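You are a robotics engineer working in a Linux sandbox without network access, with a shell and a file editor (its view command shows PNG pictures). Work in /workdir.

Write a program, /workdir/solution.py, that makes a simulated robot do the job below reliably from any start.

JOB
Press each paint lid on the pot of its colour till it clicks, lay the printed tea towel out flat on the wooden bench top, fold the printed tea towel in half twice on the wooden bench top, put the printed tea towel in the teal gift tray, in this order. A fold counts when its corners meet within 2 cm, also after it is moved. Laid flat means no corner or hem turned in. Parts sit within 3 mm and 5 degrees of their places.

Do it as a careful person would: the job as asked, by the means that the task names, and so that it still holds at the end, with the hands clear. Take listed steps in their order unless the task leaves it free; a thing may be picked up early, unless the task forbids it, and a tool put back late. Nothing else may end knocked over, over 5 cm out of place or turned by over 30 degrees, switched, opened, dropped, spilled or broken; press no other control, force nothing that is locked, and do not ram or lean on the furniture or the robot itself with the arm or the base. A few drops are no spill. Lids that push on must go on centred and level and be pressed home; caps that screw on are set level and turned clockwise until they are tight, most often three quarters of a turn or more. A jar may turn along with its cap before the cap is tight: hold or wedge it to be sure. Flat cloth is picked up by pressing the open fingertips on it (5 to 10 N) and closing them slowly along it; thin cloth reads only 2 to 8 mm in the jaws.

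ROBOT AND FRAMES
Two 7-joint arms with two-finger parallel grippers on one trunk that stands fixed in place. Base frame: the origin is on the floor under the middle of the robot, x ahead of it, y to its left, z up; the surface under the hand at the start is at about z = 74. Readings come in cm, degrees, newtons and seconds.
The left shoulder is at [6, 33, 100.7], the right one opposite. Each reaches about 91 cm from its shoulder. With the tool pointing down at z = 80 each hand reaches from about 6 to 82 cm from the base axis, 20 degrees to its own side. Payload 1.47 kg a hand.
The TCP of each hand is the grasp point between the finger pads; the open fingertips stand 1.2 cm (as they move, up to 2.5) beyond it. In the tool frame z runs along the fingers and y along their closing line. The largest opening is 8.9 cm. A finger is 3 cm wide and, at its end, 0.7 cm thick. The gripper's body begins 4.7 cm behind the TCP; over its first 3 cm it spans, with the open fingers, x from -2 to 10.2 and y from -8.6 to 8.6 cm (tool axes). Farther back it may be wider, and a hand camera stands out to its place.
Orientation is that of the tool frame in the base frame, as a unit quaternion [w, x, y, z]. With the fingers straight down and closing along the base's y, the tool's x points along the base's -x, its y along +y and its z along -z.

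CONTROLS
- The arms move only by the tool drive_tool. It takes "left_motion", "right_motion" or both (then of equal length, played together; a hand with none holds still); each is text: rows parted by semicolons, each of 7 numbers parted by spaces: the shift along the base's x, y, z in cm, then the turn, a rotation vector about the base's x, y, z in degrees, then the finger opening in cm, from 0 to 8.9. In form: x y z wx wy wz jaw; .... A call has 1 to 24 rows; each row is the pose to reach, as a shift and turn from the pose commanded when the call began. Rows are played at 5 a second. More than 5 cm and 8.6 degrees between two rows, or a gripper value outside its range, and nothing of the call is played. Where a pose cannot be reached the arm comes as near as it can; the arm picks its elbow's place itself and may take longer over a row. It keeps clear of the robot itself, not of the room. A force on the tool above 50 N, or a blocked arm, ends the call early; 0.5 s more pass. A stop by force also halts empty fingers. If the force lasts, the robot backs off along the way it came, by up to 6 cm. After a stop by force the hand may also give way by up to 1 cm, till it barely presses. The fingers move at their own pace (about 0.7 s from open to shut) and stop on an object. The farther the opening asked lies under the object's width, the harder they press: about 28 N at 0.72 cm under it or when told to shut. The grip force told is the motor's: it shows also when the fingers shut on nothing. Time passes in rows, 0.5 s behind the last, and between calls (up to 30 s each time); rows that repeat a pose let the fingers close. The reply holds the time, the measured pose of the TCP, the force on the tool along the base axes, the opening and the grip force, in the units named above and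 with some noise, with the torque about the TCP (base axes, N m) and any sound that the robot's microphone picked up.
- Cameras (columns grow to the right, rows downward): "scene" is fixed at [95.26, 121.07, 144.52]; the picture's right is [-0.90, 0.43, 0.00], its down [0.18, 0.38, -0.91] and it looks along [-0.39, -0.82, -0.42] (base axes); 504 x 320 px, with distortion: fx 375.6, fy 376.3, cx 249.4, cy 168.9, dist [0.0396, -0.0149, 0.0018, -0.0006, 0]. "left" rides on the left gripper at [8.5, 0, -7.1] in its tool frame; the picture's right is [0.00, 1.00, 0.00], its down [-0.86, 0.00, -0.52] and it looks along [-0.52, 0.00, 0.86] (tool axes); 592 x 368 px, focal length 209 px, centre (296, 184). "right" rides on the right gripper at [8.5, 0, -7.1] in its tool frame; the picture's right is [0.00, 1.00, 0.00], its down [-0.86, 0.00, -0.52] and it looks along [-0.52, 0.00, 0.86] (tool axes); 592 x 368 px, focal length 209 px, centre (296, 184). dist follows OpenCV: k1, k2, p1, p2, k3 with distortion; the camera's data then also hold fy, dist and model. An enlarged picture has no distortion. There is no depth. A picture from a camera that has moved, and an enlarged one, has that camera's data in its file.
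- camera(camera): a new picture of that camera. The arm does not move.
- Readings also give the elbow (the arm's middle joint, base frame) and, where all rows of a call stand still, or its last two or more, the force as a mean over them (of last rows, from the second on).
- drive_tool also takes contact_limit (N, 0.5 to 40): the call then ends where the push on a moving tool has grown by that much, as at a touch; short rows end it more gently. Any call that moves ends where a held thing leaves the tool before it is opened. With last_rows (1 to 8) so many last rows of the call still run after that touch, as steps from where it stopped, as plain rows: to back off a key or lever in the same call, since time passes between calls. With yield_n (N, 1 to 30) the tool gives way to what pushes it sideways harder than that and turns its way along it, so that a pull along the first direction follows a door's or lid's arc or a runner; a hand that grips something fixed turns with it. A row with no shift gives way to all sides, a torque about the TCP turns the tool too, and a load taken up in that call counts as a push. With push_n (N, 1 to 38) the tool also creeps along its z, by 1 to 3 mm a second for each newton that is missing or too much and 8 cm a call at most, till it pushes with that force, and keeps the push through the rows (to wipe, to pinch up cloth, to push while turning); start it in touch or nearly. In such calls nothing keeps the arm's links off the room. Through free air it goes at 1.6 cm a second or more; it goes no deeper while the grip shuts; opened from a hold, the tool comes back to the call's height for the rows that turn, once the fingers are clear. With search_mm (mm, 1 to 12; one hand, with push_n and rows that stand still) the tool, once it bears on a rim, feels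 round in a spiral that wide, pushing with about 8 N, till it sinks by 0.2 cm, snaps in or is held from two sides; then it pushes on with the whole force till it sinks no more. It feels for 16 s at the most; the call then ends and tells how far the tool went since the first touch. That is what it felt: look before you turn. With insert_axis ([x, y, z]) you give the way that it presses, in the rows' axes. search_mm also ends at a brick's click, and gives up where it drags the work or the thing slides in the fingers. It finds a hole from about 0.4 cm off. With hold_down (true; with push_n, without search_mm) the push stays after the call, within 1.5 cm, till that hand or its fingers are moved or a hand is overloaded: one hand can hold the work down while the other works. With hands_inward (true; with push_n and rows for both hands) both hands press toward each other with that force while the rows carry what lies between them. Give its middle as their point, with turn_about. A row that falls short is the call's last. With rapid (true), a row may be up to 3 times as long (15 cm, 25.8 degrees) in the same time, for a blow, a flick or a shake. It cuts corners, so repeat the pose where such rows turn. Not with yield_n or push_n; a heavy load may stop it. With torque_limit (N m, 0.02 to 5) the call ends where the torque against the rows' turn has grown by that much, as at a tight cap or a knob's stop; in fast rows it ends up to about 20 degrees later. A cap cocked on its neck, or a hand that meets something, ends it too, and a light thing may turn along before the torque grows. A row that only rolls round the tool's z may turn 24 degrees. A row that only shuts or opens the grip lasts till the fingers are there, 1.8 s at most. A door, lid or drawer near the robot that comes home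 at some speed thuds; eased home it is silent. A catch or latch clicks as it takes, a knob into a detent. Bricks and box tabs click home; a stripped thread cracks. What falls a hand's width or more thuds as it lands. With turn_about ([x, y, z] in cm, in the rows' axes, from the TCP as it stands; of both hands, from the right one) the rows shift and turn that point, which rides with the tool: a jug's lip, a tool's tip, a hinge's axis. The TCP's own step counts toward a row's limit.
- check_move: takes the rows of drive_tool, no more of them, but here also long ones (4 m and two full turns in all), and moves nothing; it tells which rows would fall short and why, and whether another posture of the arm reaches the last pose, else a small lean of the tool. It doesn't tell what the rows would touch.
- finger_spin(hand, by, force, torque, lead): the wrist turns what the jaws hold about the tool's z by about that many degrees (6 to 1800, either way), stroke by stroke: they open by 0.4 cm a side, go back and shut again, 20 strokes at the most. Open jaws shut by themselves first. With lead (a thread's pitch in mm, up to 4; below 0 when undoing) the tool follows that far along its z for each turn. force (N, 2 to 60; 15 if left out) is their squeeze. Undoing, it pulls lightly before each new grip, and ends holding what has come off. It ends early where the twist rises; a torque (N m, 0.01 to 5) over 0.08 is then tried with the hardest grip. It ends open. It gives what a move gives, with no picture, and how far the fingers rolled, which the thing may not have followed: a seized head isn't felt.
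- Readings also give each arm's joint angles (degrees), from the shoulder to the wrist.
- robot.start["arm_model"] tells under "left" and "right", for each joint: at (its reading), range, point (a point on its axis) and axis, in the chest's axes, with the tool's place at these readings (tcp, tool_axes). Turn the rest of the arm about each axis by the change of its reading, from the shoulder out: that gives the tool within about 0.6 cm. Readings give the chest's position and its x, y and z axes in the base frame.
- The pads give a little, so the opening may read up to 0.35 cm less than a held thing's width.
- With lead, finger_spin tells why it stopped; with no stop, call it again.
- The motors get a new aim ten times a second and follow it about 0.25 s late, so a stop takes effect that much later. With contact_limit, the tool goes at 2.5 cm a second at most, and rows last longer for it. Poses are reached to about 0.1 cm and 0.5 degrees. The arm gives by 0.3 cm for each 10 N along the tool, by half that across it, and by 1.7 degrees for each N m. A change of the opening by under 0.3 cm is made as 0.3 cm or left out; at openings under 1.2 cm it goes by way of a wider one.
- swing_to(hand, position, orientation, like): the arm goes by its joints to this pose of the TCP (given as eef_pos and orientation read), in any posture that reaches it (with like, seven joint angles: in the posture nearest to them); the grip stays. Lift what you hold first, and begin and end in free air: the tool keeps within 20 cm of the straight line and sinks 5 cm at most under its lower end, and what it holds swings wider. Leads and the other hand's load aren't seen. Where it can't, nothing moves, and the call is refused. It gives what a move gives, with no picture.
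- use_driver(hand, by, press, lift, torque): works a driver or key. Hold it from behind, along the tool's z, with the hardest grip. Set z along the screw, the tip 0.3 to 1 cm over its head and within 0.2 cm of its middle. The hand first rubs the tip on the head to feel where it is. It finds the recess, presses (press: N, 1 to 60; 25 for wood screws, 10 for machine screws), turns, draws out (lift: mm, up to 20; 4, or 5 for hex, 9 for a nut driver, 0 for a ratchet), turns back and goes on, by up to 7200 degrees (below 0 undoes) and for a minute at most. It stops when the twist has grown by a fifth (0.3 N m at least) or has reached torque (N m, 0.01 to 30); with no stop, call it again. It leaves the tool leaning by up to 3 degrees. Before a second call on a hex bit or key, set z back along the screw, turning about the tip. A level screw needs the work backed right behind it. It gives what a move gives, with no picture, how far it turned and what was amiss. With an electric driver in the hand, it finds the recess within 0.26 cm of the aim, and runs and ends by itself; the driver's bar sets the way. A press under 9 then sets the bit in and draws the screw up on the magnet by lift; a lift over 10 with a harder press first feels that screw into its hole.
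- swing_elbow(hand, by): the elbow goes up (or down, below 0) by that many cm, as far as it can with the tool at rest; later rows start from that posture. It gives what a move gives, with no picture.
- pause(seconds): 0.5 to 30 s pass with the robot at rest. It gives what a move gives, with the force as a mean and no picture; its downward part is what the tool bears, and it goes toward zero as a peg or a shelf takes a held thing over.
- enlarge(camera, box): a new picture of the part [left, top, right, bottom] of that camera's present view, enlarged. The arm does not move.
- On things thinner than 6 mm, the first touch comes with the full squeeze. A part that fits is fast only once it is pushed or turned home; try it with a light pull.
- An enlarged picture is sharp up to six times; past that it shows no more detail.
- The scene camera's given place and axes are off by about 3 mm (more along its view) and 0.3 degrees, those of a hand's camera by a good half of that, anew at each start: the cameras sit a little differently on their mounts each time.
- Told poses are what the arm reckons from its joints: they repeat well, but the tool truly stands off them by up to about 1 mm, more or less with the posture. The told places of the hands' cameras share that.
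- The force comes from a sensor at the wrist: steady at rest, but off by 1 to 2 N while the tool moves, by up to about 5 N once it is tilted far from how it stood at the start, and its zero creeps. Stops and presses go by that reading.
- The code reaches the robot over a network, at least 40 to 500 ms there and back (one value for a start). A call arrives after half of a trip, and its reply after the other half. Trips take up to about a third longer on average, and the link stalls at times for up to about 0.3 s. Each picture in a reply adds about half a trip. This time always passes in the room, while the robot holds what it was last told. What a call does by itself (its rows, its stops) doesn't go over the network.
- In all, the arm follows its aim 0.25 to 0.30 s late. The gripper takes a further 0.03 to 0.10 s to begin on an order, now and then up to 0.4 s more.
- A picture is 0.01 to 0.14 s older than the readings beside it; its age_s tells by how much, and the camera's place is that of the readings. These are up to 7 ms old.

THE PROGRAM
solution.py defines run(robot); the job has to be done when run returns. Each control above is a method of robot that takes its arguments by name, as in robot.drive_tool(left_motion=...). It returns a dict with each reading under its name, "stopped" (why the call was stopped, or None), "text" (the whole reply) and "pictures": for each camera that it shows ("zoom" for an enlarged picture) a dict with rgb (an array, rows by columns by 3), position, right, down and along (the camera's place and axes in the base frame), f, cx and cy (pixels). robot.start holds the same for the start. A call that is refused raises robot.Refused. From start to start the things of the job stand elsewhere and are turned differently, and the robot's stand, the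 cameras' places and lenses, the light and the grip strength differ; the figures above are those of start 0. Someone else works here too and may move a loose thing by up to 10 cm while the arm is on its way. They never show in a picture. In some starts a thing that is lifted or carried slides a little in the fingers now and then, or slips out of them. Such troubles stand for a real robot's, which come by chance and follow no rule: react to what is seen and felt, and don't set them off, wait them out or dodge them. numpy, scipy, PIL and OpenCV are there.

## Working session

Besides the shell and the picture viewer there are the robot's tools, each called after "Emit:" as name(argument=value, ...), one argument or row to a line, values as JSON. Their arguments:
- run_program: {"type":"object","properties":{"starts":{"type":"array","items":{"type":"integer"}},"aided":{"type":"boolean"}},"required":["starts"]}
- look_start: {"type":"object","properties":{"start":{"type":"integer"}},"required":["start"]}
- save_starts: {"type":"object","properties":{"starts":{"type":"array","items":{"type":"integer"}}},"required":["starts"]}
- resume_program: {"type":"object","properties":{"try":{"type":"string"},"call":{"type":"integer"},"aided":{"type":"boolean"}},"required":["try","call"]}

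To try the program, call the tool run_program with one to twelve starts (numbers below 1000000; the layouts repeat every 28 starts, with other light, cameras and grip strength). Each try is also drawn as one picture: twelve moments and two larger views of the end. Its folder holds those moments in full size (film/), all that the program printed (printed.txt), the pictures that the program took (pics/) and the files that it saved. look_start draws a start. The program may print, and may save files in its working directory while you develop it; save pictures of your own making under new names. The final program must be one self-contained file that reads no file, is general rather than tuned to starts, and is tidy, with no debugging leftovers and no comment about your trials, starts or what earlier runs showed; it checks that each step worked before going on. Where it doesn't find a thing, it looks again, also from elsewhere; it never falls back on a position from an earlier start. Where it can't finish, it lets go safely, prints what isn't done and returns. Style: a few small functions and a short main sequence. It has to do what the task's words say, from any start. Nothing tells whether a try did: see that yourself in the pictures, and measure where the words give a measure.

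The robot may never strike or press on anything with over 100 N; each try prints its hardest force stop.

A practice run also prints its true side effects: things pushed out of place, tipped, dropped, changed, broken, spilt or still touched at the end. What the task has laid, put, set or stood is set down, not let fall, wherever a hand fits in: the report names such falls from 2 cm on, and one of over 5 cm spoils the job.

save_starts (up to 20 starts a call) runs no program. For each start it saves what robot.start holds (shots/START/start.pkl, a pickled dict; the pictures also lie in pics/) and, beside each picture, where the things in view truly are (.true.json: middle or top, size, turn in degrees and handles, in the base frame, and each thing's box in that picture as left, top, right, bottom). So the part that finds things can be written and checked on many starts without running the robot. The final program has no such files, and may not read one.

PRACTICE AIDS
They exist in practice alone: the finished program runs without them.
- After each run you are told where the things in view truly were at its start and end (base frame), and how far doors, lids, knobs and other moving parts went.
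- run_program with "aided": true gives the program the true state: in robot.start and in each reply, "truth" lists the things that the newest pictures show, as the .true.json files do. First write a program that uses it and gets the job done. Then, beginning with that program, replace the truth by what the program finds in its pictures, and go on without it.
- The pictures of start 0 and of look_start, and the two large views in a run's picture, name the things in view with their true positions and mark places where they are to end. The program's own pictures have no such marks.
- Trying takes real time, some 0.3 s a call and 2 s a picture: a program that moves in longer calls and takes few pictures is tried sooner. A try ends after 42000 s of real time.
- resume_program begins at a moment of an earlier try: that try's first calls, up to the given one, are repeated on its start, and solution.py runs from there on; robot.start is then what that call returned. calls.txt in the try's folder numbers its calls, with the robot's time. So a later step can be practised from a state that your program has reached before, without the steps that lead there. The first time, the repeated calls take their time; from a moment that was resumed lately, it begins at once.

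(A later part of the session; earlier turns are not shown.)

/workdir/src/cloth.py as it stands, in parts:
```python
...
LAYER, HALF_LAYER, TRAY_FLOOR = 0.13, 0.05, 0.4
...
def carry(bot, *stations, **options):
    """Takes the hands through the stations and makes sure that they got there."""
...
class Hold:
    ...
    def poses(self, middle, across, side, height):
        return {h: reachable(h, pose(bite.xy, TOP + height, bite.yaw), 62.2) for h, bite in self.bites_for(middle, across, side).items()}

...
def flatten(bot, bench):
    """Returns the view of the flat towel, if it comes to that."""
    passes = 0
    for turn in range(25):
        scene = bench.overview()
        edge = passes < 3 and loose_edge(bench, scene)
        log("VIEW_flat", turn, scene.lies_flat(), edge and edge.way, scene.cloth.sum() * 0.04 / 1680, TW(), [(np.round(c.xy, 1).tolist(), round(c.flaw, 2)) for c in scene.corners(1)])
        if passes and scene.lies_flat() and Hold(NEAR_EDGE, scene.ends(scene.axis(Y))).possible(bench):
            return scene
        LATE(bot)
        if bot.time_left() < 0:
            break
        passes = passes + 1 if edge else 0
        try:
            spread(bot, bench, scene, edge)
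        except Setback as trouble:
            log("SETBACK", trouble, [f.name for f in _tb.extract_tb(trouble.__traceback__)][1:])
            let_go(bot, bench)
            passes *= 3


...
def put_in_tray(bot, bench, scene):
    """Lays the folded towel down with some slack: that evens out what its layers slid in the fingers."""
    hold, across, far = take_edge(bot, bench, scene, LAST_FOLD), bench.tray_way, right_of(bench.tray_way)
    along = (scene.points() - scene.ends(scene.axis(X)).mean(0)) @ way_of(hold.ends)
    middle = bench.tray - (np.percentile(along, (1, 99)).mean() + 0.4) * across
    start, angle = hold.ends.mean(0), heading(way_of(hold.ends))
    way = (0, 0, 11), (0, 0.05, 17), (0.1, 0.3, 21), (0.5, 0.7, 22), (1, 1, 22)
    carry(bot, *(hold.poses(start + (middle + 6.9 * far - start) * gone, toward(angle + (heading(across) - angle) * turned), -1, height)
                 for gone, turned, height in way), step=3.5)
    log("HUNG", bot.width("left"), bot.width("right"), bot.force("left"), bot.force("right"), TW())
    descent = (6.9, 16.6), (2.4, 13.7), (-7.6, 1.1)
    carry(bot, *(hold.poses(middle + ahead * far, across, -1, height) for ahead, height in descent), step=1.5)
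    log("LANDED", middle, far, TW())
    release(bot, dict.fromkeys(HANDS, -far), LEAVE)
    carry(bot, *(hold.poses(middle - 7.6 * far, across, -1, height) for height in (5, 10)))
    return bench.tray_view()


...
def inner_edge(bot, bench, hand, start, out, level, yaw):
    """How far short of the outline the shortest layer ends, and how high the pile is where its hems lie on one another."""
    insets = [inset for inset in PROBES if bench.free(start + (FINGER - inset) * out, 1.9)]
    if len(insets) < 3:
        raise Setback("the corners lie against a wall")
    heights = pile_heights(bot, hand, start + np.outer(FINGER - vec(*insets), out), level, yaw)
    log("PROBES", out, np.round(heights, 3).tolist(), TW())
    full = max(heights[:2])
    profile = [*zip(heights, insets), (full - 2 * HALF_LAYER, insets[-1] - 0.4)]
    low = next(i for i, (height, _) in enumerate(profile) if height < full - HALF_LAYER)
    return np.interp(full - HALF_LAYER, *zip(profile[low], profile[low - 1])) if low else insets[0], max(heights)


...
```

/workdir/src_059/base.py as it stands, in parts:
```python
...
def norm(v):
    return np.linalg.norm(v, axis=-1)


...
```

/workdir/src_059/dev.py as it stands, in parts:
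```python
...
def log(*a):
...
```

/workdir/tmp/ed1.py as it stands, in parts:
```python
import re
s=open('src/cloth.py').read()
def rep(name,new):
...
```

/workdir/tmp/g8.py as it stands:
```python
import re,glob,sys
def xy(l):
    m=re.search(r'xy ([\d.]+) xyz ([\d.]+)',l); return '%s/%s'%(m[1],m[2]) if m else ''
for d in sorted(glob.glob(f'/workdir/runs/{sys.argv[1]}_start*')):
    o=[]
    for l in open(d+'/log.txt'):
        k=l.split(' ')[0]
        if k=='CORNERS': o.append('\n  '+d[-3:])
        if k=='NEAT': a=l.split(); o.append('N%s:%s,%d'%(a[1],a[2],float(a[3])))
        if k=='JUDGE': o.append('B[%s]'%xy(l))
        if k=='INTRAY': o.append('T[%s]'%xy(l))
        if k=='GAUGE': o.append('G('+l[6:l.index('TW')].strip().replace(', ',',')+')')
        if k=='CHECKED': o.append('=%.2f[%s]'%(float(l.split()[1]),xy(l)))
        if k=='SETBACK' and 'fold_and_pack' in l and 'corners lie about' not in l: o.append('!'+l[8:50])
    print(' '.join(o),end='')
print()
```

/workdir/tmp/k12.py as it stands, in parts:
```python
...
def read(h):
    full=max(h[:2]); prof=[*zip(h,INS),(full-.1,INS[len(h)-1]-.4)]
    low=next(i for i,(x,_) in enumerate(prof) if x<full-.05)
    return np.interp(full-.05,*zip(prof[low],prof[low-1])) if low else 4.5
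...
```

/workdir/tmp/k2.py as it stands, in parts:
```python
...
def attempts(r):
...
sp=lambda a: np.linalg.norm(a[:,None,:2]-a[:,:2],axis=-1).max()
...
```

```bash
cd /workdir && cat src/e33.py; cat src/e34.py; cat src/base.py
```

```text
tolerance = lambda bot: 9.0
LAND = {"A": ((9.5, 18), (5.2, 13.7)), "B": ((7.35, 18), (4.85, 13.0)), "C": ((5.2, 18), (5.2, 14.4), (2.5, 12.3)),
        "D": ((9.7, 18), (9.7, 16.6), (5.2, 13.7)), "E": ((6.2, 18), (6.2, 15.6), (3.6, 13.4), (2.6, 12.4))}


def spread_now():
    c = np.array(TRUTH["printed tea towel"]["own_corners"])
    return np.ptp(c[:, 0])


def put_in_tray(bot, bench, scene):
    hold, middle = hang_over_tray(bot, bench, scene)
    across, far = bench.tray_way, right_of(bench.tray_way)
    at = lambda g, h: hold.poses(middle + (g - hold.depth) * far, across, -1, h)
    log("AXES", middle, far)

    def sample(tag, g):
        bot.look("left")
        log("LAND", tag, g, bot.pose("left")[:3], bot.width("left"), bot.width("right"), TW())
    order = list("ABCDE")
    np.random.default_rng(START + int(_time.time())).shuffle(order)
    for k in order:
        carry(bot, at(*LAND[k][0]), step=2)
        sample(k + "h", LAND[k][0][0])
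        carry(bot, *(at(*p) for p in LAND[k][1:]), at(-4, 1.1), step=1.5)
        sample(k, -4)
        for g in (-5, -6, -7, -8):
            carry(bot, at(g, 1.1), step=0.6)
            sample(k, g)
        carry(bot, at(-6, 6), at(4, 17), at(6, 19), step=3)
    k = order[0]
    carry(bot, at(*LAND[k][0]), step=2)
    sample(k + "h2", LAND[k][0][0])
    carry(bot, *(at(*p) for p in LAND[k][1:]), at(-4, 1.1), step=1.5)
    sample(k + "2", -4)
    for g in (-5, -6, -7):
        c = np.array(TRUTH["printed tea towel"]["own_corners"])
        if spread_now() < 1.0:
            break
        before = spread_now()
        carry(bot, at(g, 1.1), step=0.6)
        sample(k + "2", g)
        if spread_now() > before + 0.15:
            break
    here = {h: bot.pose(h) for h in HANDS}
    release(bot, dict.fromkeys(HANDS, -far), LEAVE)
    carry(bot, *({h: raised(p, z) for h, p in here.items()} for z in (4, 9)))
    return bench.tray_view()


def fold_and_pack(bot, bench, scene):
    scene = neat(bot, fold_along(bot, bench, scene), 2)
    scene = neat(bot, fold_across(bot, bench, scene), 4)
    log("JUDGE", TW())
    c = np.array(TRUTH["printed tea towel"]["own_corners"])[:, :2]
    if norm(c[:, None] - c).max() > 4.5:
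        raise Setback("gross")
    corner_below(bot, bench, "right", scene.corner(right_of(scene.axis(X)), scene.axis(X)), np.array([right_of(scene.axis(X)), scene.axis(X)]), 0, 180)
    scene = neat(bot, put_in_tray(bot, bench, scene), 4)
    return corner_gap(bot, bench, "left", scene, scene.axis(Y), TRAY_FLOOR)


def LATE(bot):
    if _time.time() - bot.robot.t0 > CAP[0] - 1200:
        raise TimeoutError("late")


def main(robot):
    CAP[0] = 5500
    bot = Bot(Spy(robot))
    bench = Bench(bot)
    log("BENCH", bench.edge, bench.lane, TRUTH["wooden bench top"]["top"][0] - 40)
    log("LIDS", shut_pots(bot, bench), bot.lids_clicked, _time.time() - bot.robot.t0)
    for attempt in range(8):
        log("FINAL", pack_towel(bot, bench), TW())


def run(robot):
    try:
        main(robot)
    except Exception:
        log(_tb.format_exc())


def report(open_pots, gap):
    if open_pots:
        print("Not done: no lid is pressed home on these pots:", ", ".join(sorted(open_pots)))
    if gap is None:
        print("Not done: the towel does not lie folded in the tray.")
    elif gap > FOLD_GAP:
        print("Not done for certain: the towel was put in the tray, but its corners gauge %.1f cm apart." % gap)
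    else:
        print("The towel lies folded in the tray; its corners gauge %.1f cm apart." % gap)


def run(robot):
    bot, bench, open_pots, gap = Bot(robot), None, set(COLOURS), None
    try:
        bench = Bench(bot)
        open_pots = shut_pots(bot, bench)
        gap = None if open_pots else pack_towel(bot, bench)
    except (Setback, robot.Refused) as trouble:
        print("Stopped:", trouble)
    with contextlib.suppress(robot.Refused):
        if bench:
            let_go(bot, bench)
    report(open_pots, gap)


_corner_gap, _run = corner_gap, run


def logged_gap(bot, bench, hand, *a):
    gap = _corner_gap(bot, bench, hand, *a)
    log("CHECKED", gap, TW())
    return 99 if hand == "left" else gap


def main(robot):
    globals().update(corner_gap=logged_gap, tolerance=lambda bot: 2.05)
    CAP[0] = 5900
    bot = Bot(Spy(robot))
    bench = Bench(bot)
    log("BENCH", bench.edge, bench.lane, TRUTH["wooden bench top"]["top"][0] - 40)
    log("LIDS", shut_pots(bot, bench), bot.lids_clicked, _time.time() - bot.robot.t0)
    log("FINAL", pack_towel(bot, bench), TW())


def run(robot):
    if "truth" not in robot.start:
        return _run(robot)
    try:
        main(robot)
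    except Exception:
        log(_tb.format_exc())
import collections
import contextlib
import itertools
import time

import cv2
import numpy as np
from scipy import ndimage as ndi
from scipy.spatial.transform import Rotation as Rot

HANDS = ("left", "right")
SIDE = {"left": 1.0, "right": -1.0}
SHOULDER = {"left": np.array([6.0, 33.0, 100.7]), "right": np.array([6.0, -33.0, 100.7])}
OPEN = 8.9
TOP = 74.0
TIP = 2.45
STRAIGHT = 23.0
PATIENCE_S = 38000
DOWN = Rot.from_matrix(np.diag([-1.0, 1.0, -1.0]))


def vec(*a):
    return np.array(a, float)


def norm(v):
    return np.linalg.norm(v, axis=-1)


def unit(v):
    return v / max(norm(v), 1e-9)


def heading(v):
    return np.degrees(np.arctan2(v[1], v[0]))


def toward(angle):
    return vec(np.cos(np.radians(angle)), np.sin(np.radians(angle)))


def right_of(v):
    return vec(v[1], -v[0])


def nearest_turn(angle, near, period=360):
    return near + (angle - near + period / 2) % period - period / 2


def tip_length(jaw):
    """How far the fingertips stand beyond the TCP at this opening."""
    return np.sqrt(5.5 ** 2 - (jaw / 2 - 0.9) ** 2) - 3.0


def pose(xy, z, yaw=180.0, lean=(0.0, 0.0)):
    """Fingertip place, turn about the tool and the lean of the fingers (degrees toward base x and y)."""
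    return vec(xy[0], xy[1], z, yaw, lean[0], lean[1])


def rotation(p):
    return Rot.from_rotvec([p[5], -p[4], 0], degrees=True) * Rot.from_euler("z", p[3], degrees=True) * DOWN


def pointing(p):
    tilt = np.radians(norm(p[4:]))
    return vec(*(unit(p[4:]) * np.sin(tilt)), -np.cos(tilt))


def advance(p, distance):
    return p + vec(*(distance * pointing(p)), 0, 0, 0)


def tcp(p):
    return advance(p, -TIP)[:3]


def stretch(hand, p):
    """Distance from shoulder to wrist; the straight arm spans 64.9 cm."""
    z = pointing(p)
    v = p[:3] - (24.7 + TIP) * z - SHOULDER[hand]
    return np.hypot(v @ z, norm(v - (v @ z) * z) - 7.6)


def reachable(hand, p, limit=62.5):
    """The pose, leaning toward or away from the shoulder as far as it takes to reach it."""
    p = p.copy()
    out = p[:2] - SHOULDER[hand][:2]
    p[4:] -= unit(out) * max(0, 19 - norm(out) - 0.5 * (p[2] - TOP)) / 0.3
    for _ in range(40):
        if stretch(hand, p) > limit:
            p[4:] += 2 * unit(out)
    return p


def motion(a, b):
    """Shift of the TCP and rotation vector that lead from one pose to another."""
    return vec(*(tcp(b) - tcp(a)), *(rotation(b) * rotation(a).inv()).as_rotvec(degrees=True))


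def subdivided(paths, step, turn):
    """The hands' paths in equally many short steps."""
    dense = {h: path[:1] for h, path in paths.items()}
    for legs in zip(*(zip(path, path[1:]) for path in paths.values())):
        n = int(max(max(norm(b[:3] - a[:3]) / step, norm(tcp(b) - tcp(a)) / 4.7, norm(b[3:] - a[3:]) / turn) for a, b in legs)) + 1
        while max(norm(motion(p, p + (b - a) / n)[3:]) for a, b in legs for p in (a, b - (b - a) / n)) > turn + 0.4:
            n += 1
        for h, (a, b) in zip(paths, legs):
            dense[h] += list(np.linspace(a, b, n + 1)[1:])
    return dense


class Setback(Exception):
    """A step did not work; the scene has to be looked at again."""


class Bot:
    def __init__(self, robot):
        self.robot = robot
        self.state = robot.start
        self.lids_clicked = 0
        self.deadline = time.monotonic() + PATIENCE_S
        self.gains = {h: white_balance(robot.start["pictures"][h]) for h in HANDS}
        self.jaw = {h: min(OPEN, robot.start[h + "_width"]) if robot.start[h + "_finger_force"] < 3 else 0.0 for h in HANDS}

    def time_left(self):
        return self.deadline - time.monotonic()

    def pose(self, h):
        w, x, y, z = self.state[h + "_orientation"]
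        turn = Rot.from_quat([x, y, z, w])
        z = turn.apply([0, 0, 1])
        lean = unit(z[:2]) * np.degrees(np.arccos(np.clip(-z[2], -1, 1)))
        ahead = (Rot.from_rotvec([lean[1], -lean[0], 0], degrees=True).inv() * turn).apply([-1, 0, 0])
        tip = vec(*self.state[h + "_eef_pos"]) + TIP * z
        wound = 180 + SIDE[h] * self.state[h + "_joint angles"][6] + heading(tip - SHOULDER[h])
        return pose(tip, tip[2], nearest_turn(heading(ahead), wound), lean)

    def force(self, h):
        return vec(*self.state[h + "_wrist_force"])

    def wrench(self, h):
        return vec(*self.force(h), *self.state[h + "_ft_torque"])

    def width(self, h):
        return self.state[h + "_width"]

    def told(self, *words):
        return any(word in self.state["text"] for word in words)

    def heard(self, *sounds):
        return any(s in line for line in self.state["text"].splitlines() if line.startswith("heard") for s in sounds)

    def play(self, rows, **options):
        text = {h + "_motion": "; ".join(" ".join("%.3f" % v for v in r) for r in rs) for h, rs in rows.items()}
        self.state = self.robot.drive_tool(**text, **options)
        self.jaw.update({h: rs[-1][6] for h, rs in rows.items()})
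        self.lids_clicked += self.heard("snap", "click") - self.heard("pop")
        return self.state

    def follow(self, paths, jaw=None, step=4.5, turn=8.0, **options):
        """Moves the hands together through their lists of poses, and goes on where an elbow was only late in making way."""
        ahead = subdivided({h: [self.pose(h), *path] for h, path in paths.items()}, step, turn)
        jaws = self.jaw | (jaw if isinstance(jaw, dict) else {} if jaw is None else dict.fromkeys(paths, jaw))
        delays = 0
        while len(next(iter(ahead.values()))) > 1:
            if self.play({h: [[*motion(ps[0], p), jaws[h]] for p in ps[1:25]] for h, ps in ahead.items()}, **options)["stopped"]:
                break
            if not self.misses({h: ps[:25][-1] for h, ps in ahead.items()}):
                ahead = {h: ps[24:] for h, ps in ahead.items()}
            elif self.told("would meet", "at its end") and delays < 3:
                for h in ahead if self.told("robot's body", "at its end") else ():
                    self.lift_elbow(h)
                done = np.argmin(sum(norm(np.array(ps[:-1][:24])[:, :3] - self.pose(h)[:3]) for h, ps in ahead.items()))
                ahead = subdivided({h: [self.pose(h), *ps[done + 1:]] for h, ps in ahead.items()}, step, turn)
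                delays += 1
            else:
                break
        return self.state

    def misses(self, poses):
        return any(norm(self.pose(h)[:3] - p[:3]) > 2.5 for h, p in poses.items())

    def go(self, h, *poses, **kw):
        return self.follow({h: poses}, **kw)

    def settle(self, h, goal):
        for _ in range(4):
            if norm(self.pose(h)[:2] - goal[:2]) > 0.04:
                self.go(h, goal)

    def shift(self, h, by, **kw):
        return self.go(h, self.pose(h) + vec(*by, 0, 0, 0), **kw)

    def fingers(self, hands, *jaws, **options):
        return self.play({h: [[0, 0, 0, 0, 0, 0, j] for j in jaws] for h in hands}, **options)

    def relax(self, h):
        """Brings the elbow up; in free air also back, if it has bent through the straight posture or wound round the shoulder."""
        joints = vec(*self.state[h + "_joint angles"])
        like = joints + max(0, STRAIGHT - joints[3]) * vec(0, -1.1, 0, 2, 0, -0.9, 0)
        turn = heading(self.pose(h)[:2] - SHOULDER[h][:2])
        wrist = SIDE[h] * (self.pose(h)[3] - 180 - turn)
        if abs(joints[2]) > 100 or abs(wrist - joints[6]) > 30:
            like[[0, 1, 2, 4, 6]] = -SIDE[h] * turn, like[1] * np.cos(np.radians(joints[2])), 0, 0, wrist
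        with contextlib.suppress(self.robot.Refused):
            if any(like != joints) and self.pose(h)[2] > TOP + 7:
                log("RELAX", h, joints)
                self.state = self.robot.swing_to(hand=h, position=self.state[h + "_eef_pos"], orientation=self.state[h + "_orientation"], like=like.tolist())
        self.lift_elbow(h)

    def lift_elbow(self, h):
        with contextlib.suppress(self.robot.Refused):
            self.state = self.robot.swing_elbow(hand=h, by=15)

    def look(self, cam, box=None):
        if box is None:
            pic = self.robot.camera(camera=cam)["pictures"][cam]
        else:
            pic = self.robot.enlarge(camera=cam, box=list(box))["pictures"]["zoom"]
        return pic | {"rgb": np.uint8(np.minimum(pic["rgb"] * self.gains.get(cam, 1.0), 255))}
```

Emit:
save_starts(
  starts=[669],
)

```text
shots/669: start.pkl, pics/000_scene.true.json, pics/000_right.true.json, pics/000_left.true.json
```

```bash
cd /workdir && python - <<'E'
import re
p='src/cloth.py'; s=open(p).read()
s=s.replace('''    descent = (6.9, 16.6), (2.4, 13.7), (-7.6, 1.1)
    carry(bot, *(hold.poses(middle + ahead * far, across, -1, height) for ahead, height in descent), step=1.5)
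''','''    for step, descent in ((2, ((3.7, 21), (3.7, 18.3), (6.9, 18))), (1.5, ((6.9, 16.6), (2.4, 13.7), (-7.6, 1.1)))):
        carry(bot, *(hold.poses(middle + ahead * far, across, -1, height) for ahead, height in descent), step=step)
''')
s=s.replace('''    low = next(i for i, (height, _) in enumerate(profile) if height < full - HALF_LAYER)
    return np.interp(full - HALF_LAYER, *zip(profile[low], profile[low - 1])) if low else insets[0], max(heights)
''','''    low = next(i for i in range(1, len(profile)) if profile[i][0] < full - HALF_LAYER)
    return np.interp(full - HALF_LAYER, *zip(profile[low], profile[low - 1])), max(heights)
''')
s=s.replace('for turn in range(25):','for _ in range(25):').replace('log("VIEW_flat", turn, ','log("VIEW_flat", _, ')
open(p,'w').write(s)
E
grep -n "def hang_over_tray" -A14 src_057/cloth.py; ls runs/061_start700 runs | tail -30; cat tmp/k12.py | head -60; tail -5 runs/061_start701/printed.txt
```

```text
556:def hang_over_tray(bot, bench, scene):
557-    """Lifts the folded towel by its last fold. Returns the hold and the place in the tray for the towel's middle."""
558-    hold, across = take_edge(bot, bench, scene, LAST_FOLD), bench.tray_way
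559-    start, angle = hold.ends.mean(0), heading(way_of(hold.ends))
560-    along = (scene.points() - scene.ends(scene.axis(X)).mean(0)) @ toward(angle)
561-    middle = bench.tray - (np.percentile(along, (1, 99)).mean() + 0.4) * across
562-    way = (0, 0, 11), (0, 0.05, 17), (0.1, 0.3, 21), (0.5, 0.7, 22), (1, 1, 22)
563-    carry(bot, *(hold.poses(start + (middle + 6.5 * right_of(across) - start) * gone, toward(angle + (heading(across) - angle) * turned), -1, height)
564-                 for gone, turned, height in way), step=3.5)
565-    log("HUNG", bot.width("left"), bot.width("right"), bot.force("left"), bot.force("right"), TW())
566-    return hold, middle
567-
568-
569-def put_in_tray(bot, bench, scene):
570-    hold, middle = hang_over_tray(bot, bench, scene)
truth135.json
truth136.json
truth137.json
truth138.json
truth139.json
truth140.json
truth141.json
truth142.json
truth143.json
truth144.json
truth145.json
truth146.json
truth147.json
truth148.json
truth149.json
truth150.json
truth151.json
truth152.json
truth153.json
truth154.json
truth155.json
truth156.json
truth157.json
truth158.json
truth159.json
truth160.json
truth161.json
truth162.json
truth163.json
truth164.json
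import sys; sys.path.insert(0,'tmp')
from k2 import *
import ast
def gauges():
  for r in ('056','058','061'):
    for a in attempts(r):
        where=None; cur=None
        for k,l,c,pic in a['ev']:
            if k=='JUDGE': where='B'; cur=None
            if k=='INTRAY': where='T'; cur=None
            if k=='OUTLINE' and cur is None:
                v=[np.array(ast.literal_eval(s)) for s in re.findall(r'\[[^]]*\]',l)[:3]]
                cur=dict(name=a['name'],dir=a['dir'],where=where,corner=v[0],ways=np.array(v[1:]),c=c,P=[],pic=pic)
            if k=='PROBES' and cur:
                v=[np.array(ast.literal_eval(s)) for s in re.findall(r'\[[^]]*\]',l)[:2]]
                cur['P'].append(v[1]); 
                if len(cur['P'])==1: yield cur
            if k=='GAUGE' and cur: cur['G']=l[6:l.index('TW')]
INS=np.array([4.5,2.2,1.8,1.4,1.0,0.6])
def read(h):
    full=max(h[:2]); prof=[*zip(h,INS),(full-.1,INS[len(h)-1]-.4)]
    low=next(i for i,(x,_) in enumerate(prof) if x<full-.05)
    return np.interp(full-.05,*zip(prof[low],prof[low-1])) if low else 4.5
if __name__=='__main__':
    G=list(gauges())
    rows=[]
    for s in G:
        if sp(s['c'])>6: continue
        q=(s['c'][:,:2]-s['corner'])@s['ways'].T
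        for i,h in enumerate(s['P']): rows.append((read(h),s['name'],s['where'],'sh'[i],q[:,i].round(1),np.ptp(q[:,i]),h,s['c'][:,2]))
    for x in sorted(rows,key=lambda x:x[0]): print('%.2f'%x[0],x[1],x[2]+x[3],x[4],'rng %.1f'%x[5],(x[6]*100).round().astype(int),x[7][2:])
    a=np.array([(x[0],x[5],-x[4].min(),x[4].max()) for x in rows if x[0]<2.6]); print(np.corrcoef(a.T).round(2),a.mean(0),np.polyfit(a[:,0],a[:,1],1),(a[:,1]-a[:,0]).std(),(a[:,2]-a[:,0]).std(),a[:,3].std())
Folding anew: the corners lie about 99.0 cm apart in the tray
Folding anew: the pile is untidy
```

```bash
cd /workdir && ls runs/061_start701 | grep -v truth; python - <<'E'
import json,glob,re,numpy as np,os
for d in sorted(glob.glob('runs/056_*')+glob.glob('runs/058_*')+glob.glob('runs/061_*')):
    L=[l for l in open(d+'/log.txt') if 'TRAYSEEN' in l] if os.path.exists(d+'/log.txt') else []
    P=[]
    for l in L:
        m=re.findall(r'\[[^]]*\]',l)
        if len(m)>=3:
            P.append([*json.loads(m[2].replace(' ',',').replace(',,',',').replace('[,','['))[:2], float(l.split()[-1]) if l.split()[-1]!='None' else 0])
    P=np.array(P)
    if len(P):
        st=np.linalg.norm(np.diff(P[:,:2],axis=0),axis=1)
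        print(d[5:],len(P),'moved',np.round(P[-1]-P[0],1),'steps',np.round(st[st>0.25],1))
E
```

```text
calls.txt
film
film.png
log.txt
pics
printed.txt
solution.py
056_start645 19 moved [0. 0. 0.] steps []
056_start646 18 moved [0. 0. 0.] steps []
056_start648 19 moved [0. 0. 0.] steps []
056_start650 16 moved [0. 0. 0.] steps []
056_start651 14 moved [0. 0. 0.] steps []
056_start653 16 moved [0. 0. 0.] steps []
056_start655 17 moved [0. 0. 0.] steps []
056_start657 17 moved [0.  0.1 0. ] steps []
056_start659 20 moved [0.1 0.  0. ] steps []
056_start662 15 moved [0. 0. 0.] steps []
056_start663 20 moved [0. 0. 0.] steps []
056_start669 20 moved [0. 0. 0.] steps []
058_start672 9 moved [-0.4  0.   1. ] steps [0.4]
058_start674 10 moved [0. 0. 0.] steps []
058_start675 13 moved [0. 0. 0.] steps []
058_start677 15 moved [0. 0. 0.] steps []
058_start679 14 moved [0. 0. 0.] steps []
058_start681 12 moved [-0.2  0.   0. ] steps []
058_start682 12 moved [0. 0. 0.] steps []
058_start686 12 moved [0. 0. 0.] steps []
058_start690 10 moved [-0.2  0.   0. ] steps []
058_start692 11 moved [-1.  -0.3 -1. ] steps [1.]
058_start695 10 moved [0. 0. 0.] steps []
058_start697 9 moved [-0.1  0.   0. ] steps []
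061_start700 14 moved [0. 0. 0.] steps []
061_start701 17 moved [0. 0. 0.] steps []
061_start702 14 moved [0. 0. 0.] steps []
061_start705 19 moved [0. 0. 0.] steps []
061_start707 16 moved [0. 0. 0.] steps []
061_start710 17 moved [0. 0. 0.] steps []
061_start711 18 moved [0. 0. 0.] steps []
061_start714 18 moved [0. 0. 0.] steps []
061_start718 22 moved [0. 0. 0.] steps []
061_start720 18 moved [0. 0. 0.] steps []
061_start723 18 moved [0. 0. 0.] steps []
061_start727 18 moved [0. 0. 0.] steps []
```

```bash
cd /workdir && cat tmp/k2.py | head -50; for r in 056 061; do python tmp/g8.py $r | tail -50 | cut -c1-170; done
```

```text
import sys; sys.path.insert(0,'tmp')
from g10 import *
def attempts(r):
    for d in sorted(glob.glob(f'/workdir/runs/{r}_start*')):
        order=None; cur=None; pic=None
        for l in open(d+'/log.txt'):
            k=l.split(' ')[0]
            m=re.match(r'#\d+ \[\d+\] PIC (\d+)',l)
            if m: pic=int(m[1])
            if k=='VIEW_flat':
                if cur and 'J' in cur: yield cur
                cur=None
                if 'TW (' not in l: continue
                c=C(l); near=np.argsort(c[:,0]); T=near[:2]; B=near[2:]
                T=T[np.argsort(c[T,1])]; B=B[np.argsort(c[B,1])]; order=[B[0],T[0],T[1],B[1]]; cur={'name':d[-12:-9]+'_'+d[-3:],'dir':d,'ev':[],'F':c[order]}
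            if cur is None or k.startswith('#'): continue
            c=C(l)[order] if 'TW (' in l else None
            cur['ev'].append((k,l,c,pic))
            if k=='FOLDED':
                cur['J' if 'F1' in cur else 'F1']=c
        if cur and 'J' in cur: yield cur
sp=lambda a: np.linalg.norm(a[:,None,:2]-a[:,:2],axis=-1).max()
if __name__=='__main__':
  for r in sys.argv[1:]:
    for a in attempts(r):
        f,j=a['F1'],a['J']; m=np.median(j,0)
        print(a['name'],'F1 R',(f[1]-f[0]).round(1),'L',(f[2]-f[3]).round(1),'| hem',(j[:,0]-m[0]).round(1),'sel',(m[1]-j[:,1]).round(1),'z',(j[:,2]).round(1),'%.1f'%sp(j))

  645 N2:8,906 N4:4,473 B[4.5/4.6] =3.55[4.6/4.7] 
  645 N2:8,895 N4:4,466 B[0.9/2.0] G([1.3,1.24] 0.15 [0.06,-0.25] 1.8) =1.80[1.0/1.6] T[2.4/2.7] N4:4,467 G([2.0,1.6] 0.11 [-0.11,-0.18] 2.56) =2.56[2.2/2.4]
  646 N2:8,904 N4:4,463 B[1.8/1.9] =3.18[1.9/2.0] 
  646 N2:8,893 N4:4,494 =4.00[8.3/8.3]
  648 N2:8,904 N4:4,443 B[2.1/2.3] =3.61[2.3/2.3] 
  648 N2:8,912 N4:4,448 B[2.1/2.3] G([1.33,1.8] 0.15 [0.4,0.17] 2.3) =2.30[2.1/2.2] T[2.2/2.2] N4:4,445 G([1.33,1.7] 0.11 [-0.08,-0.26] 2.16) =2.16[2.4/2.4]
  650 N2:8,900 N4:4,471 B[3.3/3.4] G([1.31,2.58] 0.12 [0.03,0.26] 2.9) =2.90[3.0/3.2] T[3.2/3.3] N4:4,458 G([2.2,2.0] 0.11 [0.09,0.01] 2.97) =2.97[3.1/3.1]
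  651 N2:8,906 N4:4,470 B[1.8/2.9] G([1.3,1.48] 0.12 [0.13,-0.05] 1.97) =1.97[2.5/2.8] T[2.6/2.9] N4:4,460 =4.71[2.8/3.1]
  653 N2:8,901 N4:4,468 B[1.4/1.7] G([1.0,1.5] 0.14 [0.29,0.11] 1.8) =1.80[1.5/1.7] T[2.9/3.2] N4:4,462 G([1.91,1.8] 0.07 [-0.16,-0.13] 2.63) =2.63[3.3/3.5]
  655 N2:8,871 N4:3,451 =4.00[1.6/1.8] 
  655 N2:8,881 N4:4,455 B[2.1/2.2] G([1.4,1.8] 0.19 [0.05,0.03] 2.28) =3.00[2.2/2.2] T[22.9/22.9] N4:4,526 =4.00[22.9/22.9]
  657 N2:8,864 N4:4,468 B[2.9/3.0] G([1.53,1.91] 0.15 [-0.06,0.2] 2.45) =2.45[2.9/3.0] T[2.8/3.1] N4:4,466 =3.04[2.9/3.0]
  659 N2:8,902 N4:4,461 B[1.6/1.6] G([1.6,1.56] 0.12 [0.28,-0.32] 2.24) =2.24[1.6/1.6] T[3.9/3.9] N4:4,465 =4.10[3.9/4.0] 
  659 N2:8,883 N4:4,450 B[1.7/1.8] =4.63[1.8/1.9] 
  659 N2:8,882 N4:4,452 B[2.1/2.6] G([1.3,1.33] 0.12 [0.2,-0.21] 1.86) =1.86[2.1/2.6] T[3.2/3.3] N4:4,468 =3.94[3.2/3.3]
  662 N2:8,882 N4:4,455 B[0.9/0.9] G([0.92,0.8] 0.13 [0.16,0.14] 1.22) =1.22[0.7/0.8] T[2.0/2.0] N4:4,456 G([2.58,0.93] 0.1 [-0.21,-0.19] 2.75) =2.75[2.3/2.3]
  663 N2:8,884 N4:4,459 B[3.2/3.2] G([1.7,1.33] 0.16 [0.15,0.15] 2.16) =2.16[3.1/3.1] T[3.4/3.6] N4:4,472 =3.73[3.5/3.6] 
  663 N2:8,898 N4:4,460 B[2.5/2.7] G([1.35,1.72] 0.17 [0.14,-0.07] 2.19) =3.00[2.7/2.7] T[3.3/3.3] N4:4,462 =3.45[3.4/3.4] 
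  663 N2:8,883 N4:4,462 B[2.6/2.7] G([1.48,1.4] 0.17 [0.2,-0.12] 2.04) =3.00[2.4/2.5] !the fingers did not get the whole edge ['f
  669 N2:8,918 N4:4,468 B[1.3/1.3] G([0.93,1.2] 0.12 [0.14,-0.09] 1.52) =1.52[1.4/1.4] T[2.4/2.4] N4:4,454 G([2.09,1.67] 0.13 [-0.02,0.45] 2.77) =2.77[2.5/2.5] 
  669 N2:8,903 N4:4,476 B[3.8/3.9] =3.35[3.9/3.9] 
  669 N2:8,917 N4:4,470 B[1.7/2.0] G([1.6,1.56] 0.11 [0.1,-0.02] 2.23) =2.23[2.0/2.1] T[2.7/2.9] N4:4,476 =3.06[2.8/2.8]

  700 N2:8,906 N4:4,467 B[2.3/2.4] G([1.08,0.87] 0.13 [0.12,1.88] 2.67) =2.67[3.3/3.3] !the corners lay about 2.7 cm apart on the  
  700 N2:8,905 N4:4,479 B[1.2/1.6] G([1.29,0.88] 0.09 [0.03,0.07] 1.56) =1.56[1.3/1.5] T[2.6/2.6] N4:4,445 =2.20[2.6/2.6]
  701 N2:8,920 N4:4,473 B[1.1/1.5] G([1.36,0.97] 0.11 [-0.25,-0.14] 1.67) =1.67[1.2/1.4] T[2.6/2.6] N4:4,462 =2.42[2.6/2.6] 
  701 N2:8,904 N4:3,516 !the pile is untidy ['fold_and_pack', 'neat
  702 N2:8,893 N4:4,452 B[23.4/23.4] G([0.7,1.0] -0.02 [0.64,-0.45] 1.45) =3.00[23.3/23.3] !the corners lay about 3.0 cm apart on the 
  705 N2:8,938 N4:4,528 !the pile is untidy ['fold_and_pack', 'neat 
  705 N2:8,915 N4:4,473 B[2.0/2.0] G([1.6,1.0] 0.08 [-0.01,0.11] 1.89) =1.89[2.0/2.0] T[2.6/2.6] N4:4,468 G([1.3,0.94] 0.08 [0.53,0.43] 1.87) =1.87[2.7/2.7] 
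  705 N2:8,910 N4:4,485 B[2.4/2.4] =2.39[2.4/2.4] !the fingers did not get the towel ['fold_a
  707 N2:8,888 N4:4,454 B[2.4/2.6] G([1.29,1.32] 0.11 [-0.19,-0.27] 1.85) =1.85[2.5/2.6] T[2.9/2.9] N4:4,445 =2.86[2.7/2.8] 
  707 N2:8,877 N4:3,474 B[19.4/19.4] =3.22[19.4/19.4] !the fingers did not get the towel ['fold_a
  710 N2:8,915 N4:4,480 B[3.1/3.1] =2.86[3.1/3.1] !the corners lay about 2.9 cm apart on the  
  710 N2:8,921 N4:4,481 B[2.2/2.2] G([0.76,1.53] 0.11 [0.09,0.17] 1.71) =1.71[2.4/2.4] T[3.9/3.9] N4:4,486 =2.58[3.9/3.9] 
  710 N2:8,889 N4:4,452 B[3.0/3.4] =3.30[2.9/3.2] !the corners lay about 3.3 cm apart on the 
  711 N2:8,896 N4:4,472 B[2.2/2.4] =2.58[2.1/2.1] !the corners lay about 2.6 cm apart on the  
  711 N2:8,891 N4:4,459 B[21.6/21.7] G([0.8,1.63] 0.07 [0.17,0.19] 1.81) =1.81[21.7/21.8] T[1.7/2.1] N4:4,460 =2.35[1.7/1.8] 
  711 N2:8,899 N4:4,462 B[1.9/2.5] =4.71[2.0/2.3] !the corners lay about 4.7 cm apart on the 
  714 N2:8,887 N4:4,461 B[2.1/2.2] =2.20[2.2/2.3] !the fingers did not get the towel ['fold_a 
  714 N2:8,889 N4:3,449 B[25.3/25.3] G([1.4,1.0] 0.11 [-0.33,0.22] 1.72) =1.72[25.3/25.3] T[19.0/19.0] N4:3,428 =2.20[19.0/19.0]
  718 N2:8,902 N4:4,515 !the pile is untidy ['fold_and_pack', 'neat 
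  718 N2:8,887 N4:4,458 B[2.1/2.2] G([0.53,1.4] 0.12 [0.35,0.23] 1.52) =1.52[2.1/2.2] !the fingers did not get the whole edge ['f 
  718 N2:8,881 N4:4,464 B[2.5/2.5] =2.86[2.3/2.4] !the corners lay about 2.9 cm apart on the 
  720 N2:8,900 N4:4,469 B[2.2/2.2] =3.45[2.2/2.2] !the corners lay about 3.5 cm apart on the  
  720 N2:8,831 N4:4,442 B[2.3/2.5] =3.49[2.2/2.4] !the corners lay about 3.5 cm apart on the  
  720 N2:8,889 N4:4,453 B[1.6/1.8] G([1.64,0.9] 0.1 [-0.27,-0.03] 1.87) =1.87[1.3/1.6] T[3.4/3.4] N4:4,442 =3.06[3.6/3.6]
  723 N2:8,902 N4:4,460 B[1.5/2.1] =4.50[1.5/1.6] !the corners lay about 4.5 cm apart on the  
  723 N2:8,899 N4:4,463 B[1.4/1.9] G([0.6,0.53] 0.14 [0.3,-0.06] 0.8) =0.80[1.4/1.7] T[4.8/5.0] N4:4,441 =3.22[5.3/5.3]
  727 N2:8,883 N4:4,438 B[3.2/3.3] =2.58[3.1/3.2] !the corners lay about 2.6 cm apart on the  
  727 N2:8,875 N4:4,460 B[2.5/2.9] =2.20[2.6/2.9] !the corners lay about 2.2 cm apart on the  
  727 N2:8,870 N4:4,433 B[1.3/1.9] G([1.27,0.73] 0.16 [-0.2,0.25] 1.46) =1.46[1.3/1.7] T[2.4/2.5] N4:4,454 =3.06[2.5/2.5]
```

```bash
cd /workdir && cat tmp/k1.py | head -40; grep -h "^LAND D" runs/058_start672/log.txt | cut -c1-260 | head; cat tmp/g10.py | head -20
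```

```text
import sys; sys.path.insert(0,'tmp')
from g10 import *
for r in sys.argv[1:]:
    R=load(r)
    for B,H,T,c in R:
        sp=lambda a: np.linalg.norm(a[:,None]-a,axis=-1).max()
        print(c['name'],c['n'],c['w'],'hem B',B[:,0],'H',H[:,0],'T',T[:,0],'| sel B',B[:,1],'H',H[:,1],'T',T[:,1],'| %.1f %.1f %.1f'%(sp(B),sp(H),sp(T)))
    for i,n in ((0,'hem'),(1,'sel')):
        for a,b,t in((0,1,'H-B'),(1,2,'T-H'),(0,2,'T-B')):
            d=np.array([x[b][:,i]-x[a][:,i] for x in R]); print(r,n,t,d.mean(0),d.std(0))
LAND Dh 9.7 [49.79, 39.66, 91.97] 0.4 0.36 TW (49.8 41.2 2.4) (51.3 43.5 5.5) (50.5 42.2 4.7) (50.1 40.1 3.0) xy 3.6 xyz 4.4 open 0.07 top 21.1
LAND D -4 [36.18, 39.5, 75.23] 0.4 0.36 TW (47.7 41.5 0.5) (48.0 43.8 1.2) (47.8 42.7 0.5) (48.1 40.1 0.7) xy 3.7 xyz 3.7 open 0.22 top 4.4
LAND D -5 [35.27, 39.5, 75.15] 0.4 0.36 TW (46.8 41.6 0.5) (47.1 43.8 1.2) (46.9 42.8 0.6) (47.3 40.3 0.8) xy 3.5 xyz 3.5 open 0.22 top 4.3
LAND D -6 [34.14, 39.41, 75.15] 0.4 0.36 TW (45.6 41.6 0.5) (45.9 43.8 1.2) (45.7 42.8 0.6) (46.1 40.3 0.8) xy 3.5 xyz 3.5 open 0.22 top 4.3
LAND D -7 [33.15, 39.43, 75.13] 0.4 0.36 TW (44.6 41.6 0.5) (45.0 43.8 1.2) (44.8 42.8 0.6) (45.1 40.3 0.8) xy 3.5 xyz 3.5 open 0.22 top 4.3
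LAND D -8 [32.19, 39.39, 75.11] 0.4 0.36 TW (43.7 41.6 0.5) (44.0 43.8 1.2) (43.8 42.7 0.6) (44.2 40.2 0.8) xy 3.6 xyz 3.6 open 0.22 top 4.3
# stages of the transfer: bench -> hung -> tray, per layer (L1..L4), hem and selvedge way
import re,glob,sys,numpy as np,pickle
np.set_printoptions(precision=2,suppress=True,linewidth=200)
def C(l): return np.array([[float(v) for v in m.split()] for m in re.findall(r'\(([-\d. ]+)\)',l[l.index('TW'):l.index(' xy ')])])
def load(r):
    rows=[]
    for d in sorted(glob.glob(f'/workdir/runs/{r}_start*')):
        order=None; cur={}
        for l in open(d+'/log.txt'):
            k=l.split(' ')[0]
            if 'TW (' not in l: continue
            if k=='VIEW_flat':
                c=C(l); near=np.argsort(c[:,0]); T=near[:2]; B=near[2:]
                T=T[np.argsort(c[T,1])]; B=B[np.argsort(c[B,1])]; order=[B[0],T[0],T[1],B[1]]; cur={'name':d[-12:-9]+'_'+d[-3:]}
            if order is None: continue
            if k=='JUDGE': cur['J']=C(l)[order]
            if k=='ENDS' and l.split()[1]=='4' and 'B' not in cur: cur['B']=C(l)[order]
            if k=='ENDS' and l.split()[1]=='4': cur['n']=cur.get('n',0)+1
            if k=='HUNG': cur['H']=C(l)[order]; cur['w']=[float(v) for v in l.split()[1:3]]
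            if k=='INTRAY' and 'B' in cur and 'H' in cur and 'T' not in cur:
```

```bash
cd /workdir && cat > tmp/m1.py <<'E'
import sys; sys.path.insert(0,'tmp')
from k2 import *
# per landing variant: tray offsets (hem along y, selvedge along x) against the bench
rows={}
for a in attempts('058'):
    B=None
    for k,l,c,pic in a['ev']:
        if k=='ENDS' and l.split()[1]=='4' and B is None: B=np.c_[c[:,0],-c[:,1]]; B=B-B.mean(0)
        if k=='AXES': far=np.array(eval(re.findall(r'\[[^]]*\]',l)[1]))
        if k=='LAND' and l.split()[2]=='-5' and B is not None:
            T=np.c_[c[:,:2]@np.array([-far[1],far[0]]),c[:,:2]@far]; T-=T.mean(0)
            rows.setdefault(l.split()[1][0],[]).append((a['name'],B,T))
for k,R in sorted(rows.items()):
    R=[r for r in R if sp(r[1])<5 and sp(r[2])<7]
    d=np.array([T-B for _,B,T in R])
    print(k,len(R),'hem',d[:,:,0].mean(0),d[:,:,0].std(0),'sel',d[:,:,1].mean(0),d[:,:,1].std(0))
    print('  B',np.array([sp(r[1]) for r in R]).round(1)); print('  T',np.array([sp(r[2]) for r in R]).round(1))
    if k=='D':
        for n,B,T in R: print(n,'hem',B[:,0],T[:,0],'sel',B[:,1],T[:,1])
E
python tmp/m1.py
```

```text
A 10 hem [-0.52 -0.02 -0.07  0.62] [0.58 0.45 0.63 0.59] sel [-0.67 -0.08  0.48  0.26] [1.01 0.38 0.51 0.75]
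  B [1.7 3.  2.  2.  4.2 2.8 1.5 1.5 1.7 2. ]
  T [3.3 1.9 2.5 1.9 5.1 3.7 1.7 2.9 1.7 4.9]
B 9 hem [-0.54 -0.12 -0.08  0.73] [0.66 0.52 0.6  0.66] sel [-0.46 -0.32  0.25  0.53] [1.14 0.67 0.46 1.16]
  B [1.7 3.  2.  2.  4.2 2.8 1.5 1.7 2. ]
  T [3.6 1.8 2.4 1.6 5.2 3.8 1.8 2.3 3.8]
C 10 hem [-0.8  -0.06  0.08  0.78] [0.76 0.59 0.51 0.83] sel [-0.94 -0.69  0.12  1.52] [0.82 0.79 0.68 0.96]
  B [1.7 1.7 3.  2.  2.  4.2 2.8 1.5 1.7 2. ]
  T [3.3 2.9 1.8 1.7 3.2 5.6 4.3 4.6 2.2 4.2]
D 10 hem [-0.5  -0.1   0.08  0.52] [0.64 0.58 0.7  0.68] sel [-0.21 -0.19  0.16  0.24] [0.51 0.3  0.32 0.55]
  B [1.7 3.  2.  2.  4.2 2.8 1.5 1.7 1.7 2. ]
  T [3.5 2.1 2.6 1.9 5.3 4.2 1.4 3.5 1.4 2.2]
058_672 hem [ 0.77 -0.93 -0.33  0.47] [-0.52 -1.83  0.68  1.67] sel [-0.2  0.2  0.4 -0.4] [-0.24  0.24 -0.11  0.11]
058_674 hem [ 1.15  0.25  0.45 -1.85] [ 0.92  0.52 -0.26 -1.18] sel [-0.45  0.05  0.45 -0.05] [-0.22 -0.11  0.81 -0.48]
058_681 hem [ 0.27 -0.43  0.27 -0.12] [-0.58 -0.58  0.22  0.92] sel [-0.5  0.7  0.9 -1.1] [-0.23  0.58  1.08 -1.42]
058_681 hem [ 0.83  0.62 -0.38 -1.07] [ 0.05  0.85 -0.35 -0.55] sel [-0.62  0.27  0.48 -0.12] [-0.85 -0.25  1.05  0.05]
058_682 hem [ 1.17  1.38 -2.83  0.27] [ 0.6  2.4 -2.8 -0.2] sel [ 0.03  0.43  0.13 -0.57] [ 0.05 -0.35  0.45 -0.15]
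058_690 hem [ 0.53 -0.27 -0.47  0.23] [ 1.69 -1.29 -0.89  0.49] sel [ 0.05  1.45 -0.15 -1.35] [-1.49  1.46  0.22 -0.19]
058_692 hem [ 0.4 -0.5  0.4 -0.3] [ 0.24 -0.14 -0.34  0.24] sel [-0.45  0.75  0.35 -0.65] [-0.63  0.38  0.68 -0.43]
058_695 hem [ 0.1  0.6 -1.   0.3] [-0.64  0.24  0.2   0.2 ] sel [-0.72 -0.42  0.28  0.88] [-1.31 -0.77  0.04  2.04]
058_695 hem [ 0.1  0.6 -1.   0.3] [-0.45  0.45  0.02 -0.01] sel [-0.72 -0.42  0.28  0.88] [-0.55 -0.4   0.18  0.78]
058_697 hem [ 0.65  0.15  0.45 -1.25] [-0.32 -0.16 -0.08  0.57] sel [-0.85  0.15  0.85 -0.15] [-1.06  0.45  1.15 -0.53]
E 13 hem [-0.43 -0.09 -0.14  0.67] [0.89 0.52 0.55 0.67] sel [-0.86 -0.66  0.4   1.12] [0.93 0.79 0.77 0.98]
  B [1.7 3.  3.  2.  2.  2.  4.2 2.8 2.8 1.5 1.7 2.  2. ]
  T [3.2 2.5 2.2 2.3 2.5 2.4 5.  5.1 4.5 4.4 2.6 3.5 3. ]
```

```bash
cd /workdir && cat > tmp/m2.py <<'E'
import sys; sys.path.insert(0,'tmp')
from k2 import *
Bs=[]
for r in ('053','056','058','061'):
    for a in attempts(r):
        j=a['J']; B=np.c_[j[:,0],-j[:,1]]; Bs.append(B-B.mean(0))
Bs=np.array(Bs); s=np.array([sp(b) for b in Bs]); Bs=Bs[s<8]; print(len(s),len(Bs),(s<=2).mean(),Bs.mean(0).T,Bs.std(0).T)
rng=np.random.default_rng(0); N=200000
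B=Bs[rng.integers(len(Bs),size=N)]+rng.normal(0,.12,(N,4,2))
T=B+np.array([[-.5,-.1,.08,.52],[-.3,-.2,.2,.3]]).T+rng.normal(0,1,(N,4,2))*np.array([[.65,.55,.6,.65],[.55,.35,.35,.55]]).T
S=lambda A:np.linalg.norm(A[:,:,None]-A[:,None],axis=-1).max((1,2))
G=lambda A:np.linalg.norm((0.35+0.7*np.ptp(A,axis=1)+rng.normal(0,.4,(N,2))).clip(.5),axis=1)
sb,st,gb,gt=S(B),S(T),G(B),G(T)
print('bench ok',(sb<=2).mean(),'both',((sb<=2)&(st<=2)).mean())
R=lambda A:np.linalg.norm(A-A.mean(1,keepdims=True),axis=-1).max(1)
ok={'strict':(sb<=2)&(st<=2),'end':st<=2,'mean':(R(B)<=2)&(R(T)<=2)}
def sim(P,knots,vals,extra=0):
    n=20000; t=np.full(n,P-450.); done=np.zeros(n,bool); res={k:np.zeros(n,bool) for k in ok}; used=np.zeros(n)
    while not done.all():
        i=rng.integers(N,size=n); t=np.where(done,t,t-rng.gamma(3,330,n)); fail=~done&(t<0); done|=fail
        t=np.where(done,t,t-450); tol=np.interp(t,knots,vals); b=(gb[i]<=tol+extra)&((rng.random(n)>.15)|(tol>4))
        t=np.where(done|~b,t,t-450); tol=np.interp(t,knots,vals); acc=~done&b&(gt[i]<=tol)
        for k in ok: res[k]|=acc&ok[k][i]
        done|=acc
    return {k:round(v.mean(),3) for k,v in res.items()}, int((P-t).mean())
for P in (12000,38000):
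  for kn,v in (((0,2500,4000,9000),(50,3.2,2.4,1.95)),((2000,3000,4500,9000),(50,3.2,2.4,1.95)),((2000,3000,4500,9000,25000),(50,3.2,2.4,1.95,1.7)),((2000,3000,4500,9000,25000),(50,3.2,2.4,1.95,1.5)),((2000,3000,4500,9000,25000),(50,3.,2.2,1.8,1.5))):
    for e in (0,0.2): print(P,kn,v,e,sim(P,kn,v,e))
E
python tmp/m2.py
```

```text
87 77 0.367816091954023 [[ 0.34  0.01 -0.07 -0.28]
 [-0.37  0.23  0.45 -0.31]] [[0.47 0.62 0.86 0.82]
 [0.48 0.54 0.57 0.74]]
bench ok 0.42675 both 0.127375
12000 (0, 2500, 4000, 9000) (50, 3.2, 2.4, 1.95) 0 ({'strict': np.float64(0.32), 'end': np.float64(0.388), 'mean': np.float64(0.903)}, 7718)
12000 (0, 2500, 4000, 9000) (50, 3.2, 2.4, 1.95) 0.2 ({'strict': np.float64(0.319), 'end': np.float64(0.396), 'mean': np.float64(0.906)}, 7387)
12000 (2000, 3000, 4500, 9000) (50, 3.2, 2.4, 1.95) 0 ({'strict': np.float64(0.313), 'end': np.float64(0.378), 'mean': np.float64(0.9)}, 7444)
12000 (2000, 3000, 4500, 9000) (50, 3.2, 2.4, 1.95) 0.2 ({'strict': np.float64(0.314), 'end': np.float64(0.389), 'mean': np.float64(0.91)}, 7120)
12000 (2000, 3000, 4500, 9000, 25000) (50, 3.2, 2.4, 1.95, 1.7) 0 ({'strict': np.float64(0.311), 'end': np.float64(0.374), 'mean': np.float64(0.898)}, 7444)
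12000 (2000, 3000, 4500, 9000, 25000) (50, 3.2, 2.4, 1.95, 1.7) 0.2 ({'strict': np.float64(0.314), 'end': np.float64(0.392), 'mean': np.float64(0.909)}, 7182)
12000 (2000, 3000, 4500, 9000, 25000) (50, 3.2, 2.4, 1.95, 1.5) 0 ({'strict': np.float64(0.314), 'end': np.float64(0.376), 'mean': np.float64(0.903)}, 7463)
12000 (2000, 3000, 4500, 9000, 25000) (50, 3.2, 2.4, 1.95, 1.5) 0.2 ({'strict': np.float64(0.311), 'end': np.float64(0.384), 'mean': np.float64(0.906)}, 7180)
12000 (2000, 3000, 4500, 9000, 25000) (50, 3.0, 2.2, 1.8, 1.5) 0 ({'strict': np.float64(0.301), 'end': np.float64(0.359), 'mean': np.float64(0.873)}, 8271)
12000 (2000, 3000, 4500, 9000, 25000) (50, 3.0, 2.2, 1.8, 1.5) 0.2 ({'strict': np.float64(0.311), 'end': np.float64(0.379), 'mean': np.float64(0.883)}, 7956)
38000 (0, 2500, 4000, 9000) (50, 3.2, 2.4, 1.95) 0 ({'strict': np.float64(0.547), 'end': np.float64(0.612), 'mean': np.float64(0.974)}, 16917)
38000 (0, 2500, 4000, 9000) (50, 3.2, 2.4, 1.95) 0.2 ({'strict': np.float64(0.522), 'end': np.float64(0.611), 'mean': np.float64(0.98)}, 14991)
38000 (2000, 3000, 4500, 9000) (50, 3.2, 2.4, 1.95) 0 ({'strict': np.float64(0.534), 'end': np.float64(0.602), 'mean': np.float64(0.976)}, 16861)
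38000 (2000, 3000, 4500, 9000) (50, 3.2, 2.4, 1.95) 0.2 ({'strict': np.float64(0.522), 'end': np.float64(0.616), 'mean': np.float64(0.981)}, 14861)
38000 (2000, 3000, 4500, 9000, 25000) (50, 3.2, 2.4, 1.95, 1.7) 0 ({'strict': np.float64(0.524), 'end': np.float64(0.579), 'mean': np.float64(0.95)}, 23809)
38000 (2000, 3000, 4500, 9000, 25000) (50, 3.2, 2.4, 1.95, 1.7) 0.2 ({'strict': np.float64(0.542), 'end': np.float64(0.613), 'mean': np.float64(0.963)}, 21656)
38000 (2000, 3000, 4500, 9000, 25000) (50, 3.2, 2.4, 1.95, 1.5) 0 ({'strict': np.float64(0.468), 'end': np.float64(0.524), 'mean': np.float64(0.933)}, 27976)
38000 (2000, 3000, 4500, 9000, 25000) (50, 3.2, 2.4, 1.95, 1.5) 0.2 ({'strict': np.float64(0.499), 'end': np.float64(0.567), 'mean': np.float64(0.947)}, 26211)
38000 (2000, 3000, 4500, 9000, 25000) (50, 3.0, 2.2, 1.8, 1.5) 0 ({'strict': np.float64(0.444), 'end': np.float64(0.494), 'mean': np.float64(0.91)}, 29166)
38000 (2000, 3000, 4500, 9000, 25000) (50, 3.0, 2.2, 1.8, 1.5) 0.2 ({'strict': np.float64(0.476), 'end': np.float64(0.539), 'mean': np.float64(0.923)}, 27293)
```

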